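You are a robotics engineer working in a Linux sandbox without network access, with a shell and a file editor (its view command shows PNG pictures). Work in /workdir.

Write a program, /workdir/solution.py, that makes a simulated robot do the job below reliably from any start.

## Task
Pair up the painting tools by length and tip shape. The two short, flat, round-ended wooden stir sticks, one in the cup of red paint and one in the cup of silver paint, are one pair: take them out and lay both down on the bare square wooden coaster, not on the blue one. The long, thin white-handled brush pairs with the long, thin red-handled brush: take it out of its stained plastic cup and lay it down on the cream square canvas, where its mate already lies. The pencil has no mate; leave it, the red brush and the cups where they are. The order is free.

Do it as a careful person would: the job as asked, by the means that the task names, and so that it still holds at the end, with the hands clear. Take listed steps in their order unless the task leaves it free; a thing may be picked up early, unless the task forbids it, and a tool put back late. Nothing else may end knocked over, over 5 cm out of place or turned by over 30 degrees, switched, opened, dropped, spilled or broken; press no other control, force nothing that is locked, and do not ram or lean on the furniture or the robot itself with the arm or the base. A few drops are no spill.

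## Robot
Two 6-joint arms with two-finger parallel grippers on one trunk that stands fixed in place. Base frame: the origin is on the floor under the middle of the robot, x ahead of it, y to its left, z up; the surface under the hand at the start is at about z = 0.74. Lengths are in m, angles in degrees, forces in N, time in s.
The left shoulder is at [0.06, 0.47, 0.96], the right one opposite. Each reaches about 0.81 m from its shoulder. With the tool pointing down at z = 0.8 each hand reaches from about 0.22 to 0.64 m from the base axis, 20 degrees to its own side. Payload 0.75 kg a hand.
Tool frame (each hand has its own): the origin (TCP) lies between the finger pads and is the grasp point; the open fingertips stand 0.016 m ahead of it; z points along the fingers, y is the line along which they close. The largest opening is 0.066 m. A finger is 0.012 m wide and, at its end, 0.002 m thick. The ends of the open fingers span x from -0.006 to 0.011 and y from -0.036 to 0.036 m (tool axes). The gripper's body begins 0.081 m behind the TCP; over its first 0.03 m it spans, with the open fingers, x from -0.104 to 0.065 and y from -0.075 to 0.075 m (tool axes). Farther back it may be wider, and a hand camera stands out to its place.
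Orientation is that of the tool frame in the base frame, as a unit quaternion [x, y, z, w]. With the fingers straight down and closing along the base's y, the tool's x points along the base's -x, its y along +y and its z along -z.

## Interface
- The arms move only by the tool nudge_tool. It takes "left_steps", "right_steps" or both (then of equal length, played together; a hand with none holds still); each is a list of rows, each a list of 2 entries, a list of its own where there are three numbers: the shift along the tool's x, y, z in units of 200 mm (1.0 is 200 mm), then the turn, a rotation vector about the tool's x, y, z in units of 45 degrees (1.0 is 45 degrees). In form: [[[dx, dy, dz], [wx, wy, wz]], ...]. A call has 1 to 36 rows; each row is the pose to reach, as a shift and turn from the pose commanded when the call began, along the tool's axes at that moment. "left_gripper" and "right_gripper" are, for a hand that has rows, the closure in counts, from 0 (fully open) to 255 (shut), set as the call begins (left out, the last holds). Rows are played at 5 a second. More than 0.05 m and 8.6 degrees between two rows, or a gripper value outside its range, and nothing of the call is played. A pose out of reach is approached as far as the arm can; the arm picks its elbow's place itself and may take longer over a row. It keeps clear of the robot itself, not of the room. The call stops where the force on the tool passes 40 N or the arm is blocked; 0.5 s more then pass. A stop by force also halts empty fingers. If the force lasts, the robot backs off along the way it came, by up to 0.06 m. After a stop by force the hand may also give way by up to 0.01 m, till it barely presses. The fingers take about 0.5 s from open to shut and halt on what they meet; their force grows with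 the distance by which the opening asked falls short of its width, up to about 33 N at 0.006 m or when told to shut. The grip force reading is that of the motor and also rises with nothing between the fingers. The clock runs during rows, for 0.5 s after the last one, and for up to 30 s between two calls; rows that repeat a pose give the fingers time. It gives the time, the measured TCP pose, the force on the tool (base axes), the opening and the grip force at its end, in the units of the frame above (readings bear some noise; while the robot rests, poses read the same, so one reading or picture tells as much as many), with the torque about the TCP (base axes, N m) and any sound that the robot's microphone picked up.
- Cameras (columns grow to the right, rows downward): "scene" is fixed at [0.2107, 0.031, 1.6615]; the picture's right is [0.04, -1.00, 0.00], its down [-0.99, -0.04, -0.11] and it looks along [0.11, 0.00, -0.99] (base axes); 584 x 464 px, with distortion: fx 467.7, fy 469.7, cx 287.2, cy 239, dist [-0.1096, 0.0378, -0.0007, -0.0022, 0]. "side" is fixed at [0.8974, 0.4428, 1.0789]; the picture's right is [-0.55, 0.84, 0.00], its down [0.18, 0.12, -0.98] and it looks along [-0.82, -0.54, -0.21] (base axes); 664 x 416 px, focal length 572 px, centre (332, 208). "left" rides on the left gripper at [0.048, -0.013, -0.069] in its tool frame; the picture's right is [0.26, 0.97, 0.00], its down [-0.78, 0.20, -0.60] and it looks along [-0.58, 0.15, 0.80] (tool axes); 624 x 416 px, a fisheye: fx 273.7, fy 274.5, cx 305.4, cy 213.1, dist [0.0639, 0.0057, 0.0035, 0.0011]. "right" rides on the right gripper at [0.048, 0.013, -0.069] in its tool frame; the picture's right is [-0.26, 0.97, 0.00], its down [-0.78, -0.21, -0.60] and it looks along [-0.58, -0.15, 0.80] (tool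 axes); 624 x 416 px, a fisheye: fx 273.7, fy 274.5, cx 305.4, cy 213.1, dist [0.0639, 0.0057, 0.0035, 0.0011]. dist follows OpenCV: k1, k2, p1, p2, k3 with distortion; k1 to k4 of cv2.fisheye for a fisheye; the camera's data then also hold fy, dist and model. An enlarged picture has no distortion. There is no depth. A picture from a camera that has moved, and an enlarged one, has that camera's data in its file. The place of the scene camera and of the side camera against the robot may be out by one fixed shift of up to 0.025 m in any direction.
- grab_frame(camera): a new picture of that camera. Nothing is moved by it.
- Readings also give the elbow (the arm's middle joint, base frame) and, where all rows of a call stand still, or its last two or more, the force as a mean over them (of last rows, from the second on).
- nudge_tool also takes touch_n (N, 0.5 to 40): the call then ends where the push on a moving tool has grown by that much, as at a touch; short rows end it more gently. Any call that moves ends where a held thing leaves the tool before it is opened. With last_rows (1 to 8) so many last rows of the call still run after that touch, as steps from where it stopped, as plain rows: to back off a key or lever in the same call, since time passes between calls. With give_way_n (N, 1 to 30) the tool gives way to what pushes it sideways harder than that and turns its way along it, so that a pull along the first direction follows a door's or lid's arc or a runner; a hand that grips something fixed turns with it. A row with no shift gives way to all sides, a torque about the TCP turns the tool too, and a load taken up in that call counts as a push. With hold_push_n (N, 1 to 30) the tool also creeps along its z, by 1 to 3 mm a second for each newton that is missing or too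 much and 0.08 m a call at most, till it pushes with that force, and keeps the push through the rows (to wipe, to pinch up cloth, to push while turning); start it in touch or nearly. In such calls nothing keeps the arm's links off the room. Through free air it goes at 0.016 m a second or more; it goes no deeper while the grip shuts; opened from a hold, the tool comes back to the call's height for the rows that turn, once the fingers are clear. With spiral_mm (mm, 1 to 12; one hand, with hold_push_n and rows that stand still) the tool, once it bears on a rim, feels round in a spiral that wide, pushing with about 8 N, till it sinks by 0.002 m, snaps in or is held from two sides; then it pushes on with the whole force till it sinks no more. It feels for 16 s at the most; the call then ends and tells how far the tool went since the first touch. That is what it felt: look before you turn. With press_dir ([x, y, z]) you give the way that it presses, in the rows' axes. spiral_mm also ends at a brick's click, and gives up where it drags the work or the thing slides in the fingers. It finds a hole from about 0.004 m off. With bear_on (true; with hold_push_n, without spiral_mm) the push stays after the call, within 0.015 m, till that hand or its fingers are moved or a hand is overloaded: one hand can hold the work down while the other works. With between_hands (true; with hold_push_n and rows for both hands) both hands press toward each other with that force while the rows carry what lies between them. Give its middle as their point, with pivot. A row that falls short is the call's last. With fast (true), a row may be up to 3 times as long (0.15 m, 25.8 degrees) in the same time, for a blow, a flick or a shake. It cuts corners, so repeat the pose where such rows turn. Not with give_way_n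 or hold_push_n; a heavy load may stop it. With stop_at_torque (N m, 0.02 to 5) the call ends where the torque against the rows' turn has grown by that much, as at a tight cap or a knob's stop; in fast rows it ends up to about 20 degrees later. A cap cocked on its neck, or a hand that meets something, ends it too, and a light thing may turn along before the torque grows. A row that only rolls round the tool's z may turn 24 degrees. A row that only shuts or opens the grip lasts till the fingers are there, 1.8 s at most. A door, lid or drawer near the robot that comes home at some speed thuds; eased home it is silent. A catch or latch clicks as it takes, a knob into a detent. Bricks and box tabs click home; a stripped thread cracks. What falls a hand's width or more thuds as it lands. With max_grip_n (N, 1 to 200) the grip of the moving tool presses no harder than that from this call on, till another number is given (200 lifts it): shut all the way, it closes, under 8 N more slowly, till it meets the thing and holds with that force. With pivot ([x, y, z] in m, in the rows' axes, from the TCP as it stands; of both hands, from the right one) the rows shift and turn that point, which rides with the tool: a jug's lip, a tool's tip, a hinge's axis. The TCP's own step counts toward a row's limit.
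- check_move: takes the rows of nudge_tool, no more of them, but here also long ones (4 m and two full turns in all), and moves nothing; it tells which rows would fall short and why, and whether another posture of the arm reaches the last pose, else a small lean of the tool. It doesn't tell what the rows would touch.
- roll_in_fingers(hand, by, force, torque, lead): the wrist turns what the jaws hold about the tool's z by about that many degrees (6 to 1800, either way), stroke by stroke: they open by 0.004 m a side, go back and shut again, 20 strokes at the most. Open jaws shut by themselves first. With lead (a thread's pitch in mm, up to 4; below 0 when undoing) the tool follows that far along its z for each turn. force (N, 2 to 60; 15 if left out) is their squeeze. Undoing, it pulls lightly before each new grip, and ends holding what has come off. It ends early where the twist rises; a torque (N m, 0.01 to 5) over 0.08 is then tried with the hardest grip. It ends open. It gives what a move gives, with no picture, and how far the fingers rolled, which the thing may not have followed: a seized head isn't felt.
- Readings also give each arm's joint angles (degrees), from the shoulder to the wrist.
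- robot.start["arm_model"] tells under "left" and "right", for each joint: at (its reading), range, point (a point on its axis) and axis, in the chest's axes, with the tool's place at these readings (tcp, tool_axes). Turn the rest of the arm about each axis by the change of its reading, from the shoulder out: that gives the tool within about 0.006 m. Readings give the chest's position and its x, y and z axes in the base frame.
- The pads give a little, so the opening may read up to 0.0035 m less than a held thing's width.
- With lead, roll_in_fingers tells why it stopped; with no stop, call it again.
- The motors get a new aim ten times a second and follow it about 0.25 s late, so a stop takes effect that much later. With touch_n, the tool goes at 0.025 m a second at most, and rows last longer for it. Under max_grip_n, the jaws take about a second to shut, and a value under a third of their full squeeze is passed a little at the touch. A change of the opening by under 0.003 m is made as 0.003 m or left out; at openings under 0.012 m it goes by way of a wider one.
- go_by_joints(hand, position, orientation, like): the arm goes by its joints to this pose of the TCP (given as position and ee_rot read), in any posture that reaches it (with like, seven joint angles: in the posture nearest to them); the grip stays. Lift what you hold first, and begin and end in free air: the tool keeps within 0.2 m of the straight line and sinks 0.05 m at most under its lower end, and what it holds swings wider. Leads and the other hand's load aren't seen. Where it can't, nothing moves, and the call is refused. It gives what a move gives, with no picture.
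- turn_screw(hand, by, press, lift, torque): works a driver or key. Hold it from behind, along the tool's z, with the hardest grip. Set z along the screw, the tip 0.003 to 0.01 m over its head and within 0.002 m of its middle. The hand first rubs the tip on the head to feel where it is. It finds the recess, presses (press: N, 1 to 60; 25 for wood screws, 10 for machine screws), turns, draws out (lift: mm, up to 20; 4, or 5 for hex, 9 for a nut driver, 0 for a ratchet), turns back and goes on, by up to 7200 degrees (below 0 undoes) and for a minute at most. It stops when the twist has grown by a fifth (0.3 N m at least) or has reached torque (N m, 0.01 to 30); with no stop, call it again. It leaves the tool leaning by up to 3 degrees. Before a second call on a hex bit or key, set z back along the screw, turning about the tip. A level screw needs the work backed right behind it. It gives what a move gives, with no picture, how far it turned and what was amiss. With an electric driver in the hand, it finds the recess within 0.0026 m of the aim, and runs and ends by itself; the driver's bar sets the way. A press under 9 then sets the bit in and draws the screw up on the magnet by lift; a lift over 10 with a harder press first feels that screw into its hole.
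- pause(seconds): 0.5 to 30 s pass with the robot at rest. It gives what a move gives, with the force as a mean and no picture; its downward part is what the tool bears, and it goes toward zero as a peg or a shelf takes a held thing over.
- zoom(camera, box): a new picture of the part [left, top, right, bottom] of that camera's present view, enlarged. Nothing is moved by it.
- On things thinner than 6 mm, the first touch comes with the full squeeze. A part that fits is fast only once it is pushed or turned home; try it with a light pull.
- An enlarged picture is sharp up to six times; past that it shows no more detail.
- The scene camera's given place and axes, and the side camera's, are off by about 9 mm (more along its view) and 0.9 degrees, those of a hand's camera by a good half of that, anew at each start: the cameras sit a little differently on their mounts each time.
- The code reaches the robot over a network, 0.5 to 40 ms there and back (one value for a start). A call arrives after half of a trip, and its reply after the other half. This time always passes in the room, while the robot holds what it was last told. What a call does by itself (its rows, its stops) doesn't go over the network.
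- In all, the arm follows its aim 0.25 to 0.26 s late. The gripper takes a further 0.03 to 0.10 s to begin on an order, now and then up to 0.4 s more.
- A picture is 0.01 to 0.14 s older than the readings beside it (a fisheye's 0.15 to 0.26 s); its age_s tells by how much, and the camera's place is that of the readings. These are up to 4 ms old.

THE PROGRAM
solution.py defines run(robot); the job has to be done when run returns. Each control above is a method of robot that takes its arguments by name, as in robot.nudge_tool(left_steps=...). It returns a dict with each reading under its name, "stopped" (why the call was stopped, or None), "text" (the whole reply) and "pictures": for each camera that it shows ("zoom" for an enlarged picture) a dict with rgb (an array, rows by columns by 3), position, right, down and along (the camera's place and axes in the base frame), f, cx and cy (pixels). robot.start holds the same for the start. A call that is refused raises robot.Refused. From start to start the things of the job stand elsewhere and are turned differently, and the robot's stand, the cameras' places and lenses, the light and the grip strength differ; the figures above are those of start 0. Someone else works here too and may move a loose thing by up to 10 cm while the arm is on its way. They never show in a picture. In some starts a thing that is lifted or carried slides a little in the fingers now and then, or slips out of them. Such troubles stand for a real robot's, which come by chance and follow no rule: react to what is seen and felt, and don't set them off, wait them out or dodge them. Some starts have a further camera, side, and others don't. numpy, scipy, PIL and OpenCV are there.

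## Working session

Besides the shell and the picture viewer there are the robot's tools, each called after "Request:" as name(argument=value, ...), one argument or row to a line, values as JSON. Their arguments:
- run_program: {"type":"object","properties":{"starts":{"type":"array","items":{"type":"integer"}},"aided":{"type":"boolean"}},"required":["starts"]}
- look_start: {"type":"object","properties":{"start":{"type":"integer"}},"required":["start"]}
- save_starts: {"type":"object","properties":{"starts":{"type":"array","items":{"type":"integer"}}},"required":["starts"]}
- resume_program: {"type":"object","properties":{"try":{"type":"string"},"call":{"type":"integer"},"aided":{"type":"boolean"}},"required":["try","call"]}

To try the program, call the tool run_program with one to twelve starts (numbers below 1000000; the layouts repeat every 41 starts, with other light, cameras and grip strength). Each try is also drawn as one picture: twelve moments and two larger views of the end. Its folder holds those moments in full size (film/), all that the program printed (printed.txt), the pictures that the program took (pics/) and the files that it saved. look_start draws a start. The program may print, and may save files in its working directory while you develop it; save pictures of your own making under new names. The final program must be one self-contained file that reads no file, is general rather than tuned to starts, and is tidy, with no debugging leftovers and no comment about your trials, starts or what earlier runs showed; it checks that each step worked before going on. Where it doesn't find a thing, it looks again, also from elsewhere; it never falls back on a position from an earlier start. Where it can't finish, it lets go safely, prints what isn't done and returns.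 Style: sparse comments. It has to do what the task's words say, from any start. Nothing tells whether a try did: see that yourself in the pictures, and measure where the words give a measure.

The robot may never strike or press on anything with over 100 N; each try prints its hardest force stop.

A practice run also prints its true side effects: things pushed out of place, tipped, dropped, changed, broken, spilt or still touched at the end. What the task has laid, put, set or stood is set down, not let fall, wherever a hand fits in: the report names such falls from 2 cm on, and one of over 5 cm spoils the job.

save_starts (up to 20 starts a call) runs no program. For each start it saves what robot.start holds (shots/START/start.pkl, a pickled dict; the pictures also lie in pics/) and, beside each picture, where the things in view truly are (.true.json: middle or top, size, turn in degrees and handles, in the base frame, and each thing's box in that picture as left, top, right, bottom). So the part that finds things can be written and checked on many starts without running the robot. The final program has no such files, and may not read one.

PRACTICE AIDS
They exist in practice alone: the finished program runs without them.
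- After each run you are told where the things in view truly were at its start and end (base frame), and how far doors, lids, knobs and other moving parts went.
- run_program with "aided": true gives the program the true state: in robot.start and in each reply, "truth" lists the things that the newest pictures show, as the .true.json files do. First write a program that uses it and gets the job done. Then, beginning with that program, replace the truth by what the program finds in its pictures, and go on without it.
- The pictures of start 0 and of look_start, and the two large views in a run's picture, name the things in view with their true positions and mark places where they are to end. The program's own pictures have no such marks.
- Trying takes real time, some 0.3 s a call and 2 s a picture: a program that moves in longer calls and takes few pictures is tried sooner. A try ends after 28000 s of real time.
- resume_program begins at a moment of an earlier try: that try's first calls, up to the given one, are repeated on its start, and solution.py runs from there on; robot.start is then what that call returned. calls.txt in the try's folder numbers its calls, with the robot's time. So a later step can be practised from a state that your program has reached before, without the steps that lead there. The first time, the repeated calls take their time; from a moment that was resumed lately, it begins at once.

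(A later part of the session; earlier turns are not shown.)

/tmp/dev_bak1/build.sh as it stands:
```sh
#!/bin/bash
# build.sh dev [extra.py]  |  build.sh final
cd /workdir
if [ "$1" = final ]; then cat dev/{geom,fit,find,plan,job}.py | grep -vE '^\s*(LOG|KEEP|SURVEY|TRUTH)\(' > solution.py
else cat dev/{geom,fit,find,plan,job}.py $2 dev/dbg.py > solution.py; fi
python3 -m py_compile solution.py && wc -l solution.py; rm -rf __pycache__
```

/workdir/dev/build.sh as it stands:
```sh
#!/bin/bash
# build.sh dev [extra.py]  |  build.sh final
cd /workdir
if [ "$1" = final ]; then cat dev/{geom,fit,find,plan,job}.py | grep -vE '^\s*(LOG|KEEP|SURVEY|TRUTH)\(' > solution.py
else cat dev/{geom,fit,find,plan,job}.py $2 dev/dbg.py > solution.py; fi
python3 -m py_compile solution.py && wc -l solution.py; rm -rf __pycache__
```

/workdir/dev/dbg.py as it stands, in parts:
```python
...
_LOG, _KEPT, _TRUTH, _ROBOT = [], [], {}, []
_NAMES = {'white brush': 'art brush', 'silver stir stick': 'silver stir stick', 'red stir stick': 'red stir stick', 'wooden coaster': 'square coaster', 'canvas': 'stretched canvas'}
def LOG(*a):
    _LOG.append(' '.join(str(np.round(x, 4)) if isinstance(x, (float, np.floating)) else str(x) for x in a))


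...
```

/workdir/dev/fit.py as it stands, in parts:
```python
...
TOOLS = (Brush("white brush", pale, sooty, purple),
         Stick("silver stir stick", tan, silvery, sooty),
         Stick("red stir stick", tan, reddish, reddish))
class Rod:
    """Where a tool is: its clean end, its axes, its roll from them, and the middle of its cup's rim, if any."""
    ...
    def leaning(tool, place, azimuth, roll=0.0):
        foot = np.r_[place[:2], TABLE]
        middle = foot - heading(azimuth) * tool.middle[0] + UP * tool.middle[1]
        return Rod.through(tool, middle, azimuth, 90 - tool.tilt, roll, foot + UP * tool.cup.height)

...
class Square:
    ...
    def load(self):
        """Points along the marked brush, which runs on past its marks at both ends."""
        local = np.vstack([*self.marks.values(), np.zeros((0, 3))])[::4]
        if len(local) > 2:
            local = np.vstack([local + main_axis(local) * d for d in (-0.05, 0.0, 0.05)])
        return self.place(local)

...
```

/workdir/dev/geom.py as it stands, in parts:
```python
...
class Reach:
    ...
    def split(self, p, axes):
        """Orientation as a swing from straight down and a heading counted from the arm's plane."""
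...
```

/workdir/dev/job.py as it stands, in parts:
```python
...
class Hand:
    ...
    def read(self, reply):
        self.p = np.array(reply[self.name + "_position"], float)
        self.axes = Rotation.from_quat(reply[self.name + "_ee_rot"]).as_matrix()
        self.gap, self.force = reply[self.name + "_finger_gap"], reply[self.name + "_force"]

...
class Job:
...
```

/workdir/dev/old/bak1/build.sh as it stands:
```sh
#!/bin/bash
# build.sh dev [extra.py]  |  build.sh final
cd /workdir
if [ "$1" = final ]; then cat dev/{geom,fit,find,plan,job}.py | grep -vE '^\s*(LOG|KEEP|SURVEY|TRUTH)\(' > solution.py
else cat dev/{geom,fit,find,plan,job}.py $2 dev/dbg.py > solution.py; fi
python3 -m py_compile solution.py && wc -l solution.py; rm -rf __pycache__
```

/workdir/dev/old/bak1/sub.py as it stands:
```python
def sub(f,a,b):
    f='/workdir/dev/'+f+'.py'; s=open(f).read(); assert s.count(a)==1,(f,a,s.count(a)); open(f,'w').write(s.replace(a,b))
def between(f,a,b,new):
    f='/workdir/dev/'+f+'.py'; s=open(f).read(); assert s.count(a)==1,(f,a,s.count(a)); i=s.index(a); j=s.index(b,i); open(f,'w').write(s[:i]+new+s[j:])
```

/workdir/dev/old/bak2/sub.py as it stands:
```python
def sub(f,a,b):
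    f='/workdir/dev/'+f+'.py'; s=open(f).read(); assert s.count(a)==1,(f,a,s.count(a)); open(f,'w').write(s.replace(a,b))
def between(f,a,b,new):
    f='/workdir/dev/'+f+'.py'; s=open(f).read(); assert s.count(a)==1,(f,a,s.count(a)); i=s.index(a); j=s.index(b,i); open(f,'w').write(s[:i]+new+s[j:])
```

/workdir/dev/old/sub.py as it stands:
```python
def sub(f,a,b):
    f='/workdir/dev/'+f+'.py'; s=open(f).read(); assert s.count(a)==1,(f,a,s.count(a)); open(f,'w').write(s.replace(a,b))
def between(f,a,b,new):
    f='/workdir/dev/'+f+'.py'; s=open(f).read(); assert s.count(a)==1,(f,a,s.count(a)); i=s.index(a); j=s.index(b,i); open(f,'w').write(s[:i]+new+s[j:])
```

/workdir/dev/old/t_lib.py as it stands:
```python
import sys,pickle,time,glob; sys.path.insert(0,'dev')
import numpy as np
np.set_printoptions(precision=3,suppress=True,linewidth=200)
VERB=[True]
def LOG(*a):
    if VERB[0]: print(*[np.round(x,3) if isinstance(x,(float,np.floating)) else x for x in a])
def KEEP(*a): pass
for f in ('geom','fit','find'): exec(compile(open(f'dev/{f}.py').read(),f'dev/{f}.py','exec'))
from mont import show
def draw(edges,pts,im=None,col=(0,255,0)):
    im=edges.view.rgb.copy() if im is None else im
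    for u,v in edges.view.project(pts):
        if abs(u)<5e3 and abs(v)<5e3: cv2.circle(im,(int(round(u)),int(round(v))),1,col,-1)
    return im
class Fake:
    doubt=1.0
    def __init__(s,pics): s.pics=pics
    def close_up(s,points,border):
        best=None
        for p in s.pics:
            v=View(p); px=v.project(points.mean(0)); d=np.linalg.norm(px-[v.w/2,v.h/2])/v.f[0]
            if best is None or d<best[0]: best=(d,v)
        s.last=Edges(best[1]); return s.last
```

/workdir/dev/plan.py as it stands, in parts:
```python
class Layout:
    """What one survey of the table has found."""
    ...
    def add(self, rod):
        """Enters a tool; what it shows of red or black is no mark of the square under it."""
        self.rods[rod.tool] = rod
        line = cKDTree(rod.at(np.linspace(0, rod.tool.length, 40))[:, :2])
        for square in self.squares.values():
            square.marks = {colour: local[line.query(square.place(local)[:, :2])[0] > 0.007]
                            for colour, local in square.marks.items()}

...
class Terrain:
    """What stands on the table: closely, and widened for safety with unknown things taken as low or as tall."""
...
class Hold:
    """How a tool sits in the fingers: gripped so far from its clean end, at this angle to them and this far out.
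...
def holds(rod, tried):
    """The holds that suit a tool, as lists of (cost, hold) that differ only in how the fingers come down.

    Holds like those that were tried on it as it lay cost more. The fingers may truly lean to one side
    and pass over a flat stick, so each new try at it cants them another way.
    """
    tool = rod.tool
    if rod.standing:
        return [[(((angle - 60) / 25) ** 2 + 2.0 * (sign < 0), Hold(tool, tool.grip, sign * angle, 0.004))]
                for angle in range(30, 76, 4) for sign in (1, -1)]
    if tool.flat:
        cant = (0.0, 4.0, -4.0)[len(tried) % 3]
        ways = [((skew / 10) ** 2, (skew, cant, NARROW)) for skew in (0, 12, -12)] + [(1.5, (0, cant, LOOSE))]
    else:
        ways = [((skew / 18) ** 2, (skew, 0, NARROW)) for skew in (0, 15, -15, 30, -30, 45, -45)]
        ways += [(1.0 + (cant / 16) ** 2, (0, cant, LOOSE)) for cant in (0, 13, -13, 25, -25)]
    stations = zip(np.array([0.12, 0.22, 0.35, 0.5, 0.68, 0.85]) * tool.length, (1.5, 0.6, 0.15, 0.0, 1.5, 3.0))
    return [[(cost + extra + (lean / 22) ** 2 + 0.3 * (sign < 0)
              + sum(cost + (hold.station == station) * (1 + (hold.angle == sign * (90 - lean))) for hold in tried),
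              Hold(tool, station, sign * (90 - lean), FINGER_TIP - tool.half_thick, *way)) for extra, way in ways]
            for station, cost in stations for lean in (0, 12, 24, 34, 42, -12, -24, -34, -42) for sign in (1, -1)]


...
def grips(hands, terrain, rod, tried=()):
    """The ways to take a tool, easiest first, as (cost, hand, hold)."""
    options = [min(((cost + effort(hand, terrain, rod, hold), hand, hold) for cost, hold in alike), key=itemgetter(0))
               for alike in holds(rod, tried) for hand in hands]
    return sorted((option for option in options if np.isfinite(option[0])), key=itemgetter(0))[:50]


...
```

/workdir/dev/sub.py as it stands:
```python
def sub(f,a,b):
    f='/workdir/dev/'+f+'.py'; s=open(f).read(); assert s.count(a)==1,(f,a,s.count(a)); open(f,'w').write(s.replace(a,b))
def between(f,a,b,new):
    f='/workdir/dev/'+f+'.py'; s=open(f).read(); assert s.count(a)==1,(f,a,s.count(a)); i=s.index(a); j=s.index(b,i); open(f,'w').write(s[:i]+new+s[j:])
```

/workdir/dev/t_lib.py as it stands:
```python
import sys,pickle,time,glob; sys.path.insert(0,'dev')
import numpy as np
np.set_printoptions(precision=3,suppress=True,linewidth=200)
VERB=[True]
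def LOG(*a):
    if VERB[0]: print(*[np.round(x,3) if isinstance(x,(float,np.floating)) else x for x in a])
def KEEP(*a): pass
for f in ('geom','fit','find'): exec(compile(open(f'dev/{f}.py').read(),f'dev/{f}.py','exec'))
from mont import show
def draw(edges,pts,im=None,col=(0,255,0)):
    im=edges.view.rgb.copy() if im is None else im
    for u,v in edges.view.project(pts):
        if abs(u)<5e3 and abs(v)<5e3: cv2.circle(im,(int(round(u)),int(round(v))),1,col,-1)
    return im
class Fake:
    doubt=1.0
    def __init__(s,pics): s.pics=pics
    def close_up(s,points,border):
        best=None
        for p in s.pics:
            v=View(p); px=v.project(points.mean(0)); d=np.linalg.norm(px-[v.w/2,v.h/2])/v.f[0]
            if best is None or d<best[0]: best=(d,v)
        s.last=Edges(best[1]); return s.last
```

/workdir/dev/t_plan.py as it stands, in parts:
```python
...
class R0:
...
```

View /workdir/dev/m1.png

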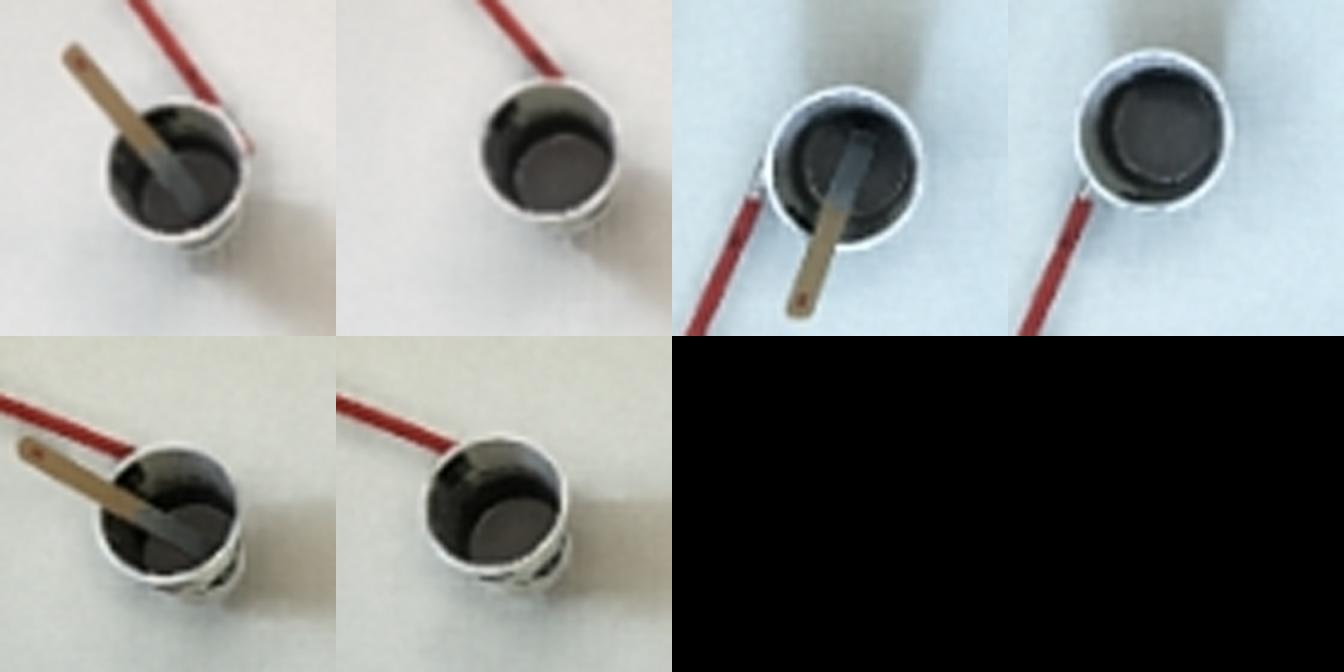

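```bash
cd /workdir && cat > dev/cupt.py <<'E'


_CUPS = {'white brush': 'stained cup', 'silver stir stick': 'silver paint cup', 'red stir stick': 'red paint cup'}
_fetch, _fingers, _rise = Job.fetch, Hand.fingers, Hand.rise
_now = []


def _cup(tag):
    if _now:
        hand, tool = _now
        _ROBOT[0].grab_frame(camera=hand.name); _KEPT.pop()
        t = _TRUTH.get(_CUPS[tool.name]); s = _TRUTH.get(_NAMES[tool.name])
        LOG('CUP', tool.name.split()[0], tag, np.array(t['centre']), t['yaw'], t.get('tilt'), '|', np.array(s['centre']), s['yaw'], s['tilt'], '|', hand.p, hand.gap)


def _fetch2(self, hand, hold):
    _now[:] = [hand, hold.tool]
    _cup('start')
    try:
        _fetch(self, hand, hold)
        _cup('lifted')
    finally:
        _now.clear()


def _fingers2(self, gap, **kw):
    if gap == 0.0:
        _cup('open')
    _fingers(self, gap, **kw)
    if gap == 0.0:
        _cup('closed')


Job.fetch, Hand.fingers = _fetch2, _fingers2
E
dev/build.sh dev dev/cupt.py; python3 - <<'E'
import json,glob
t=json.load(open(glob.glob('/workdir/shots/0/pics/*scene.true.json')[0]))
t=t if isinstance(t,list) else t.get('things',t)
print([x for x in t if 'silver paint' in x['name']])
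E
```

```text
1799 solution.py
[{'name': 'silver paint cup', 'centre': [0.33, -0.16, 0.768], 'size': [0.054, 0.054, 0.056], 'yaw': -90.0, 'tilt': 0, 'foot_top_z': [0.74, 0.796], 'box': [389, 210, 419, 240]}]
```

Request:
run_program(
  starts=[98,92,97,89],
  aided=true,
)

```text
start 98: the program ran to its end; ended at 150 s after 121 calls; force stops 0; side effects: none; picture: runs/046_start98/film.png
truly, at the start (base frame, m): red stir stick middle [0.346, 0.039, 0.791], turned -45.0 degrees; square coaster middle [0.492, -0.013, 0.743], turned 156.0 degrees; silver stir stick middle [0.383, -0.127, 0.791], turned 11.0 degrees; art brush middle [0.554, 0.158, 0.814], turned 110.0 degrees; stretched canvas middle [0.36, 0.25, 0.758], turned -90.0 degrees; craft brush middle [0.398, 0.25, 0.78], turned -90.0 degrees; silver paint cup middle [0.38, -0.11, 0.768], turned -90.0 degrees; red paint cup middle [0.36, 0.05, 0.768], turned -30.0 degrees; stained cup middle [0.53, 0.15, 0.771], turned -90.0 degrees; pencil middle [0.35, -0.2, 0.744], turned -90.0 degrees; gold paint flip lid middle [0.582, 0.346, 0.836], turned to -0.0 degrees (shut 0.0, open 150.0); gold paint cap middle [0.582, 0.346, 0.824], turned -1.0 degrees; gold paint bottle middle [0.582, 0.346, 0.784], turned -1.0 degrees; pearl paint flip lid middle [0.607, 0.402, 0.836], turned to -0.0 degrees (shut 0.0, open 150.0); sponge middle [0.545, -0.225, 0.756]; pearl paint cap middle [0.607, 0.402, 0.824], turned -5.0 degrees
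truly, at the end (base frame, m): red stir stick middle [0.48, -0.003, 0.747], turned -172.0 degrees; square coaster middle [0.487, -0.009, 0.743], turned 157.0 degrees; silver stir stick middle [0.5, -0.011, 0.747], turned 1.0 degrees; art brush middle [0.356, 0.288, 0.78], turned 101.0 degrees; stretched canvas middle [0.36, 0.25, 0.758], turned -90.0 degrees; black paint flip lid middle [0.505, -0.735, 0.836], turned to -0.0 degrees (shut 0.0, open 150.0); black paint cap middle [0.505, -0.735, 0.824], turned -115.0 degrees; white paint flip lid middle [0.551, -0.7, 0.836], turned to -0.0 degrees (shut 0.0, open 150.0); white paint cap middle [0.551, -0.7, 0.824], turned -101.0 degrees; black paint bottle middle [0.505, -0.735, 0.784], turned -115.0 degrees; blue paint flip lid middle [0.597, -0.665, 0.836], turned to -0.0 degrees (shut 0.0, open 150.0); kitchen scale tare button middle [0.508, -0.44, 0.759], slid to -0.0 (shut 0.0, open 0.002); blue paint cap middle [0.597, -0.665, 0.824], turned -87.0 degrees; white paint bottle middle [0.551, -0.7, 0.784], turned -101.0 degrees; round blank middle [0.555, -0.555, 0.743], turned -90.0 degrees; blue paint bottle middle [0.597, -0.665, 0.784], turned -87.0 degrees
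truly, parts that move: gold paint flip lid turns from 0 (shut) to 150 (open) degrees: -0 at the start, -0 to -0 on the way, -0 at the end; pearl paint flip lid turns from 0 (shut) to 150 (open) degrees: -0 at the start, -0 to -0 on the way, -0 at the end; black paint flip lid turns from 0 (shut) to 150 (open) degrees: -0 at the start, -0 to -0 on the way, -0 at the end; kitchen scale tare button slides from 0 (shut) to 2 (open) mm: -0 at the start, -0 to -0 on the way, -0 at the end; white paint flip lid turns from 0 (shut) to 150 (open) degrees: -0 at the start, -0 to -0 on the way, -0 at the end; blue paint flip lid turns from 0 (shut) to 150 (open) degrees: -0 at the start, -0 to -0 on the way, -0 at the end

start 92: the program ran to its end; ended at 162 s after 136 calls; force stops 0; side effects: none; picture: runs/046_start92/film.png
truly, at the start (base frame, m): red stir stick middle [0.296, 0.039, 0.791], turned -45.0 degrees; square coaster middle [0.496, -0.013, 0.743], turned -127.0 degrees; silver stir stick middle [0.333, -0.127, 0.791], turned 11.0 degrees; art brush middle [0.504, 0.158, 0.814], turned 110.0 degrees; stretched canvas middle [0.31, 0.25, 0.758], turned -90.0 degrees; craft brush middle [0.348, 0.25, 0.78], turned -90.0 degrees; gold paint flip lid middle [0.532, 0.346, 0.836], turned to -0.0 degrees (shut 0.0, open 150.0); gold paint cap middle [0.532, 0.346, 0.824], turned -1.0 degrees; silver paint cup middle [0.33, -0.11, 0.768], turned -90.0 degrees; stained cup middle [0.48, 0.15, 0.771], turned -90.0 degrees; red paint cup middle [0.31, 0.05, 0.768], turned -30.0 degrees; pearl paint flip lid middle [0.557, 0.402, 0.836], turned to -0.0 degrees (shut 0.0, open 150.0); gold paint bottle middle [0.532, 0.346, 0.784], turned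 -1.0 degrees; pearl paint cap middle [0.557, 0.402, 0.824], turned -5.0 degrees; pencil middle [0.3, -0.2, 0.744], turned -90.0 degrees; pearl paint bottle middle [0.557, 0.402, 0.784], turned -5.0 degrees
truly, at the end (base frame, m): red stir stick middle [0.497, -0.003, 0.747], turned -103.0 degrees; square coaster middle [0.492, -0.023, 0.743], turned -127.0 degrees; silver stir stick middle [0.498, -0.028, 0.747], turned -93.0 degrees; art brush middle [0.299, 0.188, 0.78], turned -76.0 degrees; stretched canvas middle [0.31, 0.251, 0.758], turned -90.0 degrees; black paint flip lid middle [0.455, -0.735, 0.836], turned to -0.0 degrees (shut 0.0, open 150.0); black paint cap middle [0.455, -0.735, 0.824], turned -115.0 degrees; white paint flip lid middle [0.501, -0.7, 0.836], turned to -0.0 degrees (shut 0.0, open 150.0); white paint cap middle [0.501, -0.7, 0.824], turned -101.0 degrees; blue paint flip lid middle [0.547, -0.665, 0.836], turned to -0.0 degrees (shut 0.0, open 150.0); black paint bottle middle [0.455, -0.735, 0.784], turned -115.0 degrees; blue paint cap middle [0.547, -0.665, 0.824], turned -87.0 degrees; kitchen scale tare button middle [0.458, -0.44, 0.759], slid to -0.0 (shut 0.0, open 0.002); white paint bottle middle [0.501, -0.7, 0.784], turned -101.0 degrees; round blank middle [0.505, -0.555, 0.743], turned -90.0 degrees; pearl paint flip lid middle [0.557, 0.402, 0.836], turned to -0.0 degrees (shut 0.0, open 150.0)
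truly, parts that move: gold paint flip lid turns from 0 (shut) to 150 (open) degrees: -0 at the start, -0 to -0 on the way, -0 at the end; pearl paint flip lid turns from 0 (shut) to 150 (open) degrees: -0 at the start, -0 to -0 on the way, -0 at the end; black paint flip lid turns from 0 (shut) to 150 (open) degrees: -0 at the start, -0 to -0 on the way, -0 at the end; white paint flip lid turns from 0 (shut) to 150 (open) degrees: -0 at the start, -0 to -0 on the way, -0 at the end; kitchen scale tare button slides from 0 (shut) to 2 (open) mm: -0 at the start, -0 to -0 on the way, -0 at the end; blue paint flip lid turns from 0 (shut) to 150 (open) degrees: -0 at the start, -0 to -0 on the way, -0 at the end

start 97: the program ran to its end; ended at 146 s after 122 calls; force stops 0; side effects: none; picture: runs/046_start97/film.png
truly, at the start (base frame, m): red stir stick middle [0.346, 0.039, 0.791], turned -45.0 degrees; square coaster middle [0.593, -0.097, 0.743], turned 77.0 degrees; silver stir stick middle [0.383, -0.127, 0.791], turned 11.0 degrees; art brush middle [0.554, 0.158, 0.814], turned 110.0 degrees; stretched canvas middle [0.36, 0.25, 0.758], turned -90.0 degrees; silver paint cup middle [0.38, -0.11, 0.768], turned -90.0 degrees; pencil middle [0.35, -0.2, 0.744], turned -90.0 degrees; red paint cup middle [0.36, 0.05, 0.768], turned -30.0 degrees; craft brush middle [0.397, 0.25, 0.78], turned -90.0 degrees; sponge middle [0.545, -0.225, 0.756]; stained cup middle [0.53, 0.15, 0.771], turned -90.0 degrees; gold paint flip lid middle [0.582, 0.346, 0.836], turned to -0.0 degrees (shut 0.0, open 150.0); gold paint cap middle [0.582, 0.346, 0.824], turned -1.0 degrees; sanding block middle [0.645, -0.225, 0.755], turned -86.0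 degrees; gold paint bottle middle [0.582, 0.346, 0.784], turned -1.0 degrees; pearl paint flip lid middle [0.607, 0.402, 0.836], turned to -0.0 degrees (shut 0.0, open 150.0)
truly, at the end (base frame, m): red stir stick middle [0.586, -0.096, 0.747], turned -89.0 degrees; square coaster middle [0.587, -0.102, 0.743], turned 78.0 degrees; silver stir stick middle [0.586, -0.116, 0.747], turned -91.0 degrees; art brush middle [0.368, 0.209, 0.78], turned -77.0 degrees; stretched canvas middle [0.36, 0.252, 0.758], turned -90.0 degrees; black paint flip lid middle [0.505, -0.735, 0.836], turned to -0.0 degrees (shut 0.0, open 150.0); black paint cap middle [0.505, -0.735, 0.824], turned -115.0 degrees; white paint flip lid middle [0.551, -0.7, 0.836], turned to -0.0 degrees (shut 0.0, open 150.0); white paint cap middle [0.551, -0.7, 0.824], turned -101.0 degrees; black paint bottle middle [0.505, -0.735, 0.784], turned -115.0 degrees; kitchen scale tare button middle [0.508, -0.44, 0.759], slid to -0.0 (shut 0.0, open 0.002); blue paint flip lid middle [0.597, -0.665, 0.836], turned to -0.0 degrees (shut 0.0, open 150.0); blue paint cap middle [0.597, -0.665, 0.824], turned -87.0 degrees; white paint bottle middle [0.551, -0.7, 0.784], turned -101.0 degrees; round blank middle [0.555, -0.555, 0.743], turned -90.0 degrees; blue paint bottle middle [0.597, -0.665, 0.784], turned -87.0 degrees
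truly, parts that move: gold paint flip lid turns from 0 (shut) to 150 (open) degrees: -0 at the start, -0 to -0 on the way, -0 at the end; pearl paint flip lid turns from 0 (shut) to 150 (open) degrees: -0 at the start, -0 to -0 on the way, -0 at the end; black paint flip lid turns from 0 (shut) to 150 (open) degrees: -0 at the start, -0 to -0 on the way, -0 at the end; white paint flip lid turns from 0 (shut) to 150 (open) degrees: -0 at the start, -0 to -0 on the way, -0 at the end; kitchen scale tare button slides from 0 (shut) to 2 (open) mm: -0 at the start, -0 to -0 on the way, -0 at the end; blue paint flip lid turns from 0 (shut) to 150 (open) degrees: -0 at the start, -0 to -0 on the way, -0 at the end

start 89: the program ran to its end; ended at 160 s after 132 calls; force stops 0; side effects: none; picture: runs/046_start89/film.png
truly, at the start (base frame, m): red stir stick middle [0.296, 0.039, 0.791], turned -45.0 degrees; square coaster middle [0.516, -0.047, 0.743], turned 63.0 degrees; silver stir stick middle [0.333, -0.127, 0.791], turned 11.0 degrees; art brush middle [0.504, 0.158, 0.814], turned 110.0 degrees; stretched canvas middle [0.31, 0.25, 0.758], turned -90.0 degrees; silver paint cup middle [0.33, -0.11, 0.768], turned -90.0 degrees; red paint cup middle [0.31, 0.05, 0.768], turned -30.0 degrees; craft brush middle [0.348, 0.25, 0.78], turned -90.0 degrees; pencil middle [0.3, -0.2, 0.744], turned -90.0 degrees; gold paint flip lid middle [0.532, 0.346, 0.836], turned to -0.0 degrees (shut 0.0, open 150.0); gold paint cap middle [0.532, 0.346, 0.824], turned -1.0 degrees; stained cup middle [0.48, 0.15, 0.771], turned -90.0 degrees; sponge middle [0.495, -0.225, 0.756]; gold paint bottle middle [0.532, 0.346, 0.784], turned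 -1.0 degrees; pearl paint flip lid middle [0.557, 0.402, 0.836], turned to -0.0 degrees (shut 0.0, open 150.0); pearl paint cap middle [0.557, 0.402, 0.824], turned -5.0 degrees
truly, at the end (base frame, m): red stir stick middle [0.526, -0.033, 0.747], turned -130.0 degrees; square coaster middle [0.509, -0.044, 0.743], turned 65.0 degrees; silver stir stick middle [0.494, -0.054, 0.747], turned -106.0 degrees; art brush middle [0.304, 0.209, 0.78], turned 77.0 degrees; stretched canvas middle [0.31, 0.25, 0.758], turned -90.0 degrees; black paint flip lid middle [0.455, -0.735, 0.836], turned to -0.0 degrees (shut 0.0, open 150.0); black paint cap middle [0.455, -0.735, 0.824], turned -115.0 degrees; white paint flip lid middle [0.501, -0.7, 0.836], turned to -0.0 degrees (shut 0.0, open 150.0); white paint cap middle [0.501, -0.7, 0.824], turned -101.0 degrees; blue paint flip lid middle [0.547, -0.665, 0.836], turned to -0.0 degrees (shut 0.0, open 150.0); black paint bottle middle [0.455, -0.735, 0.784], turned -115.0 degrees; blue paint cap middle [0.547, -0.665, 0.824], turned -87.0 degrees; kitchen scale tare button middle [0.458, -0.44, 0.759], slid to -0.0 (shut 0.0, open 0.002); white paint bottle middle [0.501, -0.7, 0.784], turned -101.0 degrees; round blank middle [0.505, -0.555, 0.743], turned -90.0 degrees; pearl paint flip lid middle [0.557, 0.402, 0.836], turned to -0.0 degrees (shut 0.0, open 150.0)
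truly, parts that move: gold paint flip lid turns from 0 (shut) to 150 (open) degrees: -0 at the start, -0 to -0 on the way, -0 at the end; pearl paint flip lid turns from 0 (shut) to 150 (open) degrees: -0 at the start, -0 to -0 on the way, -0 at the end; black paint flip lid turns from 0 (shut) to 150 (open) degrees: -0 at the start, -0 to -0 on the way, -0 at the end; kitchen scale tare button slides from 0 (shut) to 2 (open) mm: -0 at the start, -0 to -0 on the way, -0 at the end; white paint flip lid turns from 0 (shut) to 150 (open) degrees: -0 at the start, -0 to -0 on the way, -0 at the end; blue paint flip lid turns from 0 (shut) to 150 (open) degrees: -0 at the start, -0 to -0 on the way, -0 at the end
```

```bash
cd /workdir && for d in runs/046*; do echo $d; grep "^CUP\|^gripped" $d/log.txt | cut -c1-150; done
```

```text
runs/046_start89
CUP white start [0.48  0.15  0.771] -90.0 0 | [0.504 0.158 0.814] 110.0 30 | [0.268 0.58  1.046] 0.066
CUP white open [0.48  0.15  0.771] -90.0 0 | [0.504 0.158 0.814] 110.0 30 | [0.507 0.146 0.839] 0.042
CUP white closed [0.48  0.15  0.771] -91.0 0 | [0.505 0.157 0.814] 110.0 30 | [0.507 0.146 0.839] 0.0057
gripped 0.0057 0.0505 67.3396 0.0017
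CUP white lifted [0.478 0.152 0.771] -94.0 0 | [0.516 0.165 0.891] 110.0 32 | [0.521 0.155 0.917] 0.0057
CUP silver start [ 0.33  -0.11   0.768] -90.0 0 | [ 0.333 -0.127  0.791] 11.0 36 | [ 0.268 -0.579  1.044] 0.066
CUP silver open [ 0.33  -0.11   0.768] -90.0 0 | [ 0.333 -0.127  0.791] 11.0 36 | [ 0.34  -0.145  0.824] 0.042
CUP silver closed [ 0.33  -0.11   0.768] -90.0 0 | [ 0.333 -0.127  0.792] 14.0 36 | [ 0.341 -0.144  0.826] 0.008
gripped 0.008 0.0184 63.3946 0.0034
CUP silver lifted [ 0.327 -0.109  0.768] -84.0 0 | [ 0.332 -0.148  0.863] 15.0 35 | [ 0.34  -0.166  0.897] 0.008
CUP red start [0.31  0.05  0.768] -30.0 0 | [0.296 0.039 0.791] -45.0 36 | [0.269 0.577 1.045] 0.0655
CUP red open [0.31  0.05  0.768] -30.0 0 | [0.296 0.039 0.791] -45.0 36 | [0.28  0.017 0.821] 0.0415
CUP red closed [0.31  0.05  0.768] -30.0 0 | [0.295 0.039 0.792] -46.0 35 | [0.28  0.017 0.822] 0.0087
gripped 0.0087 0.0235 53.4011 0.0041
CUP red lifted [0.31  0.05  0.768] -30.0 0 | [0.282 0.028 0.865] -46.0 36 | [0.266 0.005 0.896] 0.0087
runs/046_start92
CUP white start [0.48  0.15  0.771] -90.0 0 | [0.504 0.158 0.814] 110.0 30 | [0.266 0.578 1.046] 0.0659
CUP white open [0.48  0.15  0.771] -90.0 0 | [0.504 0.158 0.814] 110.0 30 | [0.52  0.161 0.846] 0.0419
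CUP white closed [0.48  0.15  0.771] -90.0 0 | [0.504 0.158 0.814] 110.0 30 | [0.522 0.161 0.846] 0.0054
gripped 0.0054 0.045 66.6819 0.0009
CUP white lifted [0.479 0.151 0.771] -92.0 0 | [0.521 0.158 0.893] 109.0 31 | [0.537 0.161 0.924] 0.0054
CUP silver start [ 0.33  -0.11   0.768] -90.0 0 | [ 0.333 -0.127  0.791] 11.0 36 | [ 0.268 -0.58   1.047] 0.0659
CUP silver open [ 0.33  -0.11   0.768] -90.0 0 | [ 0.333 -0.127  0.791] 11.0 36 | [ 0.331 -0.134  0.817] 0.0419
CUP silver closed [ 0.33  -0.11   0.768] -90.0 0 | [ 0.332 -0.127  0.791] 9.0 36 | [ 0.331 -0.134  0.817] 0.009
gripped 0.009 0.0257 58.5612 0.0049
CUP silver lifted [ 0.328 -0.114  0.768] -91.0 0 | [ 0.33  -0.154  0.862] 9.0 35 | [ 0.329 -0.16   0.888] 0.009
CUP red start [0.31  0.05  0.768] -30.0 0 | [0.296 0.039 0.791] -45.0 36 | [0.268 0.579 1.049] 0.0659
CUP red open [0.31  0.05  0.768] -30.0 0 | [0.296 0.039 0.791] -45.0 36 | [0.283 0.036 0.812] 0.0419
CUP red closed [0.31  0.05  0.768] -30.0 0 | [0.297 0.038 0.791] -44.0 35 | [0.285 0.034 0.814] 0.009
gripped 0.009 0.0217 57.38 0.007
CUP red lifted [0.309 0.051 0.768] -28.0 0 | [0.278 0.029 0.861] -45.0 34 | [0.268 0.025 0.887] 0.009
runs/046_start97
CUP white start [0.53  0.15  0.771] -90.0 0 | [0.554 0.158 0.814] 110.0 30 | [0.267 0.579 1.047] 0.066
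CUP white open [0.53  0.15  0.771] -90.0 0 | [0.554 0.158 0.814] 110.0 30 | [0.567 0.16  0.838] 0.0419
CUP white closed [0.53  0.15  0.771] -90.0 0 | [0.554 0.16  0.814] 110.0 30 | [0.567 0.162 0.835] 0.005
gripped 0.005 0.0529 67.2424 -0.0018
CUP white lifted [0.53  0.151 0.771] -91.0 0 | [0.572 0.168 0.895] 110.0 31 | [0.585 0.17  0.915] 0.005
CUP silver start [ 0.38  -0.11   0.768] -90.0 0 | [ 0.383 -0.127  0.791] 11.0 36 | [ 0.266 -0.578  1.047] 0.066
CUP silver open [ 0.38  -0.11   0.768] -90.0 0 | [ 0.383 -0.127  0.791] 11.0 36 | [ 0.391 -0.138  0.821] 0.0419
CUP silver closed [ 0.38  -0.11   0.768] -90.0 0 | [ 0.383 -0.127  0.791] 13.0 36 | [ 0.391 -0.139  0.821] 0.0069
gripped 0.0069 0.0204 63.1274 -0.0009
CUP silver lifted [ 0.375 -0.111  0.768] -82.0 0 | [ 0.383 -0.148  0.866] 14.0 35 | [ 0.392 -0.16   0.897] 0.0069
CUP red start [0.36  0.05  0.768] -30.0 0 | [0.346 0.039 0.791] -45.0 36 | [ 0.266 -0.579  1.043] 0.066
CUP red open [0.36  0.05  0.768] -30.0 0 | [0.346 0.039 0.791] -45.0 36 | [0.338 0.034 0.818] 0.0419
CUP red closed [0.36  0.05  0.768] -30.0 0 | [0.348 0.037 0.791] -46.0 36 | [0.338 0.033 0.816] 0.0089
gripped 0.0089 0.022 34.0655 0.0002
CUP red lifted [0.36  0.048 0.768] -31.0 0 | [0.33  0.018 0.862] -45.0 41 | [0.321 0.013 0.885] 0.0089
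runs/046_start98
CUP white start [0.53  0.15  0.771] -90.0 0 | [0.554 0.158 0.814] 110.0 30 | [0.27  0.579 1.048] 0.0661
CUP white open [0.53  0.15  0.771] -90.0 0 | [0.554 0.158 0.814] 110.0 30 | [0.569 0.164 0.842] 0.042
CUP white closed [0.53  0.15  0.771] -90.0 0 | [0.554 0.158 0.814] 110.0 30 | [0.57  0.165 0.842] 0.0053
gripped 0.0053 0.0472 67.3247 0.0005
CUP white lifted [0.529 0.151 0.771] -91.0 0 | [0.569 0.167 0.894] 110.0 32 | [0.585 0.172 0.921] 0.0053
CUP silver start [ 0.38  -0.11   0.768] -90.0 0 | [ 0.383 -0.127  0.791] 11.0 36 | [ 0.268 -0.58   1.048] 0.0661
CUP silver open [ 0.38  -0.11   0.768] -90.0 0 | [ 0.383 -0.127  0.791] 11.0 36 | [ 0.384 -0.145  0.818] 0.042
CUP silver closed [ 0.38  -0.11   0.768] -90.0 0 | [ 0.384 -0.127  0.791] 13.0 36 | [ 0.386 -0.146  0.817] 0.007
gripped 0.007 0.019 63.3898 -0.0005
CUP silver lifted [ 0.379 -0.111  0.768] -90.0 0 | [ 0.384 -0.152  0.862] 13.0 35 | [ 0.386 -0.17   0.889] 0.007
CUP red start [0.36  0.05  0.768] -30.0 0 | [0.346 0.039 0.791] -45.0 36 | [0.268 0.58  1.043] 0.0661
CUP red open [0.36  0.05  0.768] -30.0 0 | [0.346 0.039 0.791] -45.0 36 | [0.334 0.033 0.816] 0.0423
CUP red closed [0.36  0.05  0.768] -30.0 0 | [0.346 0.039 0.791] -44.0 35 | [0.335 0.033 0.816] 0.008
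gripped 0.008 0.0229 67.2371 0.004
CUP red lifted [0.355 0.05  0.768] -32.0 0 | [0.325 0.028 0.864] -44.0 35 | [0.316 0.021 0.889] 0.008
```

```bash
cd /workdir && grep "SEEN white\|PLAN\|register" runs/045_start90/log.txt | cut -c1-140; cat dev/t_plan.py | head -40; python3 - <<'E'
import json,glob,re
seen={}
for f in glob.glob('/workdir/shots/*/pics/*scene.true.json'):
    n=int(f.split('/')[3]); t=json.load(open(f)); t=t if isinstance(t,list) else t['things']
    c=[x['centre'][:2] for x in t if x['name']=='stained cup']
    seen.setdefault(tuple(c[0]) if c else None,set()).add(n%41)
for k,v in seen.items(): print(k,sorted(v))
E
```

```text
SEEN white brush [0.579 0.072 0.814] -159 True False
PLAN white brush 0
PLAN silver stir stick 24 right 62 0.02 0.0/0.0/0.028 [ 0.591 -0.158  0.746] 359.2351 0.0 1.1816
register [-20.032  43.009  -5.38 ] [-20.032  43.009   0.   ]
PLAN lay silver stir stick [ 0.569 -0.114  0.746] 349.2351 0.0 2.2041
register [-4.96  -8.122 -0.778] [-24.992  34.887   0.   ]
SEEN white brush [0.554 0.107 0.814] -159 True False
PLAN white brush 10 left 74 0.05 0.0/0.0/0.028 [0.367 0.161 0.776] 8.0484 0.0 0.9237
register [-7.693 -3.844 -8.184] [-32.685  31.043   0.   ]
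PLAN lay white brush [0.345 0.157 0.776] 168.0484 0.0 0.43
register [-4.  0.  0.] [-36.685  31.043   0.   ]
SEEN white brush [0.334 0.161 0.78 ] 162 False True
PLAN red stir stick 36 right 46 0.02 0.0/0.0/0.028 [ 0.556 -0.104  0.746] -12.038 0.0 1.5042
register [16.676  2.46  -5.849] [-20.009  33.503   0.   ]
PLAN lay red stir stick [ 0.573 -0.101  0.746] -12.038 0.0 0.8033
register [-6.051  0.922 -1.642] [-26.059  34.426   0.   ]
SEEN white brush [0.345 0.164 0.78 ] 162 False True
exec(open('dev/t_lib.py').read())
import re
def SURVEY(*a): pass
def TRUTH(*a): pass
for f in ('plan','job'): exec(compile(open(f'dev/{f}.py').read(),f'dev/{f}.py','exec'))
nums=lambda l:[float(x) for x in re.findall(r'-?\d+\.?\d*(?:e-?\d+)?',l)]
class R0:
    class Refused(Exception): pass
    start=pickle.load(open('shots/0/start.pkl','rb'))
def job_at(run,nth):
    """The job as it stood after its nth survey."""
    L=pickle.load(open(f'runs/{run}/log.pkl','rb')); lines=open(f'runs/{run}/log.txt').read().split('\n')
    job=Job(R0); n=-1; shift=np.zeros(3); pic=None; seen=[]; cups={}
    for l in lines:
        if l.startswith('SEEN wooden'):
            n+=1
            if n>nth: break
            sh,pc,seen=shift,pic,[]
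        if l.startswith('register'): shift=np.array(nums(l)[3:6])/1e3
        if l.startswith('  pic') and 'grab_frame' in l and 'scene' in l: pic=int(l.split()[1])
        if l.startswith('SEEN'): seen.append(l)
    v=View(L[pc]['pic']); v.origin=v.origin+sh; frame=Edges(v); lay=job.layout
    lay.busy,lay.bulky=find_clutter(frame); lay.cups=[p for val,p,_ in find_cups(frame) if val>0.45]
    for l in seen:
        x=nums(l); c=np.array(x[:3])
        for s in (COASTER,CANVAS):
            if s.name in l: lay.squares[s]=Square(s,c,turn(UP*np.radians(x[3])))
        for t in TOOLS:
            if t.name in l:
                if l.split(']')[1].split()[1]=='True':
                    lay.rods[t]=Rod.leaning(t,c+heading(x[3])*t.middle[0],x[3]); lay.cups.append(lay.rods[t].rim)
                else: lay.rods[t]=Rod.through(t,c,x[3],0)
    job.frame=frame
    return job
def terrain_pic(T):
    g=np.dstack([(T.low-TABLE)*2500,(T.tall-TABLE)*2500,(T.low-TABLE)*2500])[60:200,90:270][::-1,::-1]
    return cv2.resize(g,None,fx=4,fy=4,interpolation=cv2.INTER_NEAREST)
def pp(p): return p and (p.hand.name,p.hold.angle,p.hold.station,p.spot.round(3),round(p.azimuth),p.dip,round(p.cost,2))
(0.53, 0.15) [14, 15, 16, 28]
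(0.53, 0.1) [2, 3, 8]
(0.48, 0.2) [1, 6, 19, 20, 26, 29]
(0.48, 0.15) [5, 7, 9, 10, 12, 18, 25]
(0.48, 0.1) [0, 4, 11, 13, 17, 22, 24, 27]
(0.48, 0.05) [23]
None [1, 19, 20, 26]
(0.53, 0.2) [21]
```

```bash
cd /workdir && cat > dev/t_reach.py <<'E'
exec(open('dev/t_plan.py').read().split('def job_at')[0])
VERB[0]=False
job=Job(R0)
for tool,az,xs,ys in ((TOOLS[0],-160,(0.48,0.53,0.56,0.59,0.62),(-0.1,0.0,0.02,0.05,0.1,0.15,0.2,0.25)),(TOOLS[1],101,(0.28,0.33,0.38,0.42),(-0.25,-0.21,-0.16,-0.11,-0.06,0.0)),(TOOLS[2],45,(0.26,0.31,0.36,0.40),(-0.1,-0.05,0.0,0.05,0.1,0.15))):
    print(tool.name,'y:',ys)
    for x in xs:
        row=[]
        for y in ys:
            lay=Layout(); rod=Rod.leaning(tool,np.array([x,y,0.8]),az); lay.rods[tool]=rod; lay.cups=[rod.rim]
            o=grips(job.hands,Terrain(lay,tool),rod)
            row.append('%2d %s'%(len(o),'%4.1f%s%3d/%3d'%(o[0][0],o[0][1].name[0],o[0][2].angle,o[0][2].cant) if o else ' '*12))
        print(x,' | '.join(row))
E
python3 dev/t_reach.py
```

```text
white brush y: (-0.1, 0.0, 0.02, 0.05, 0.1, 0.15, 0.2, 0.25)
0.48 18  0.0r 62/  0 |  6  0.4r 74/  0 |  6  1.2r 74/  0 | 10  0.5l 74/  0 | 20  0.0l 58/  0 | 24  0.0l 58/  0 | 24  0.0l 58/  0 | 24  0.0l 58/  0
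0.53 12  0.1r 66/  0 |  2  8.8r 74/  0 |  0              |  0              | 10  0.4l 74/  0 | 18  0.0l 62/  0 | 22  0.0l 58/  0 | 24  0.0l 58/  0
0.56  8  0.2r 70/  0 |  0              |  0              |  0              |  4  1.8l 74/  0 | 12  0.2l 70/  0 | 18  0.0l 58/  0 | 22  0.0l 58/  0
0.59  6  0.6r 74/  0 |  0              |  0              |  0              |  0              |  6  0.9l 74/  0 | 12  0.1l 66/  0 | 16  0.0l 62/  0
0.62  2  9.2r 74/  0 |  0              |  0              |  0              |  0              |  0              |  6  0.7l 74/  0 | 12  0.2l 66/  0
silver stir stick y: (-0.25, -0.21, -0.16, -0.11, -0.06, 0.0)
0.28 24  0.0r 58/  0 | 24  0.0r 58/  0 | 24  0.0r 58/  0 | 30  0.0r 58/  0 | 38  0.0r 58/  0 | 38  0.2r 50/  0
0.33 24  0.0r 58/  0 | 24  0.0r 58/  0 | 24  0.0r 58/  0 | 28  0.0r 58/  0 | 32  0.0r 58/  0 | 32  0.1l 66/  0
0.38 24  0.0r 58/  0 | 24  0.0r 58/  0 | 24  0.0r 58/  0 | 24  0.0r 58/  0 | 24  0.1r 54/  0 | 24  0.0l 62/  0
0.42 24  0.0r 58/  0 | 24  0.0r 58/  0 | 24  0.0r 58/  0 | 22  0.0r 58/  0 | 18  0.4r 46/  0 | 16  0.1l 66/  0
red stir stick y: (-0.1, -0.05, 0.0, 0.05, 0.1, 0.15)
0.26 30  0.0r 58/  0 | 42  0.0r 58/  0 | 40  0.0l 58/  0 | 34  0.0l 58/  0 | 30  0.0l 58/  0 | 24  0.0l 58/  0
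0.31 24  0.0r 58/  0 | 36  0.1r 54/  0 | 38  0.0l 58/  0 | 32  0.0l 58/  0 | 28  0.0l 58/  0 | 24  0.0l 58/  0
0.36 13  0.0r 58/  0 | 22  0.2r 50/  0 | 34  0.0l 62/  0 | 30  0.0l 58/  0 | 26  0.0l 58/  0 | 24  0.0l 58/  0
0.4  8  0.1r 54/  0 |  9  0.4r 46/  0 | 24  0.9r 38/  0 | 28  0.0l 58/  0 | 24  0.0l 58/  0 | 24  0.0l 58/  0
```

```bash
cd /workdir && python3 - <<'E'
exec(open('dev/sub.py').read())
sub('plan','''        return [[(((angle - 60) / 25) ** 2 + 2.0 * (sign < 0), Hold(tool, tool.grip, sign * angle, 0.004))]
                for angle in range(30, 76, 4) for sign in (1, -1)]
''','''        angles, cants = (range(30, 76, 4), (0,)) if tool.flat else (range(30, 96, 4), (0, 15, -15, 30, -30))
        return [[(((angle - 60) / 25) ** 2 + (cant / 20) ** 2 + 2.0 * (sign < 0),
                  Hold(tool, tool.grip, sign * angle, 0.004, cant=cant)) for cant in cants]
                for angle in angles for sign in (1, -1)]
''')
E
python3 dev/t_reach.py | head -6
```

```text
white brush y: (-0.1, 0.0, 0.02, 0.05, 0.1, 0.15, 0.2, 0.25)
0.48 38  0.0r 62/  0 | 48  0.4r 74/  0 | 48  0.6l 66/ 15 | 47  0.5l 74/  0 | 41  0.0l 58/  0 | 34  0.0l 58/  0 | 34  0.0l 58/  0 | 34  0.0l 58/  0
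0.53 23  0.1r 66/  0 | 34  1.2r 86/  0 | 34  1.4l 78/ 15 | 35  0.7l 70/ 15 | 30  0.4l 74/  0 | 34  0.0l 62/  0 | 34  0.0l 58/  0 | 34  0.0l 58/  0
0.56 20  0.2r 70/  0 | 26  2.2r 94/  0 | 26  2.6l 74/ 30 | 26  1.3l 78/ 15 | 26  0.6l 66/ 15 | 30  0.2l 70/  0 | 32  0.0l 58/  0 | 34  0.0l 58/  0
0.59 16  0.6r 74/  0 | 18  4.0l 86/ 30 | 18  3.2l 82/ 30 | 18  2.6l 90/ 15 | 22  1.0l 74/ 15 | 26  0.6l 66/ 15 | 28  0.1l 66/  0 | 30  0.0l 62/  0
0.62 12  1.5r 82/  0 |  4 11.6l 90/ 30 |  8  4.8l 90/ 30 | 14  3.4l 82/ 30 | 18  1.8l 86/ 15 | 22  0.9l 74/ 15 | 24  0.6l 78/  0 | 25  0.2l 66/  0
```

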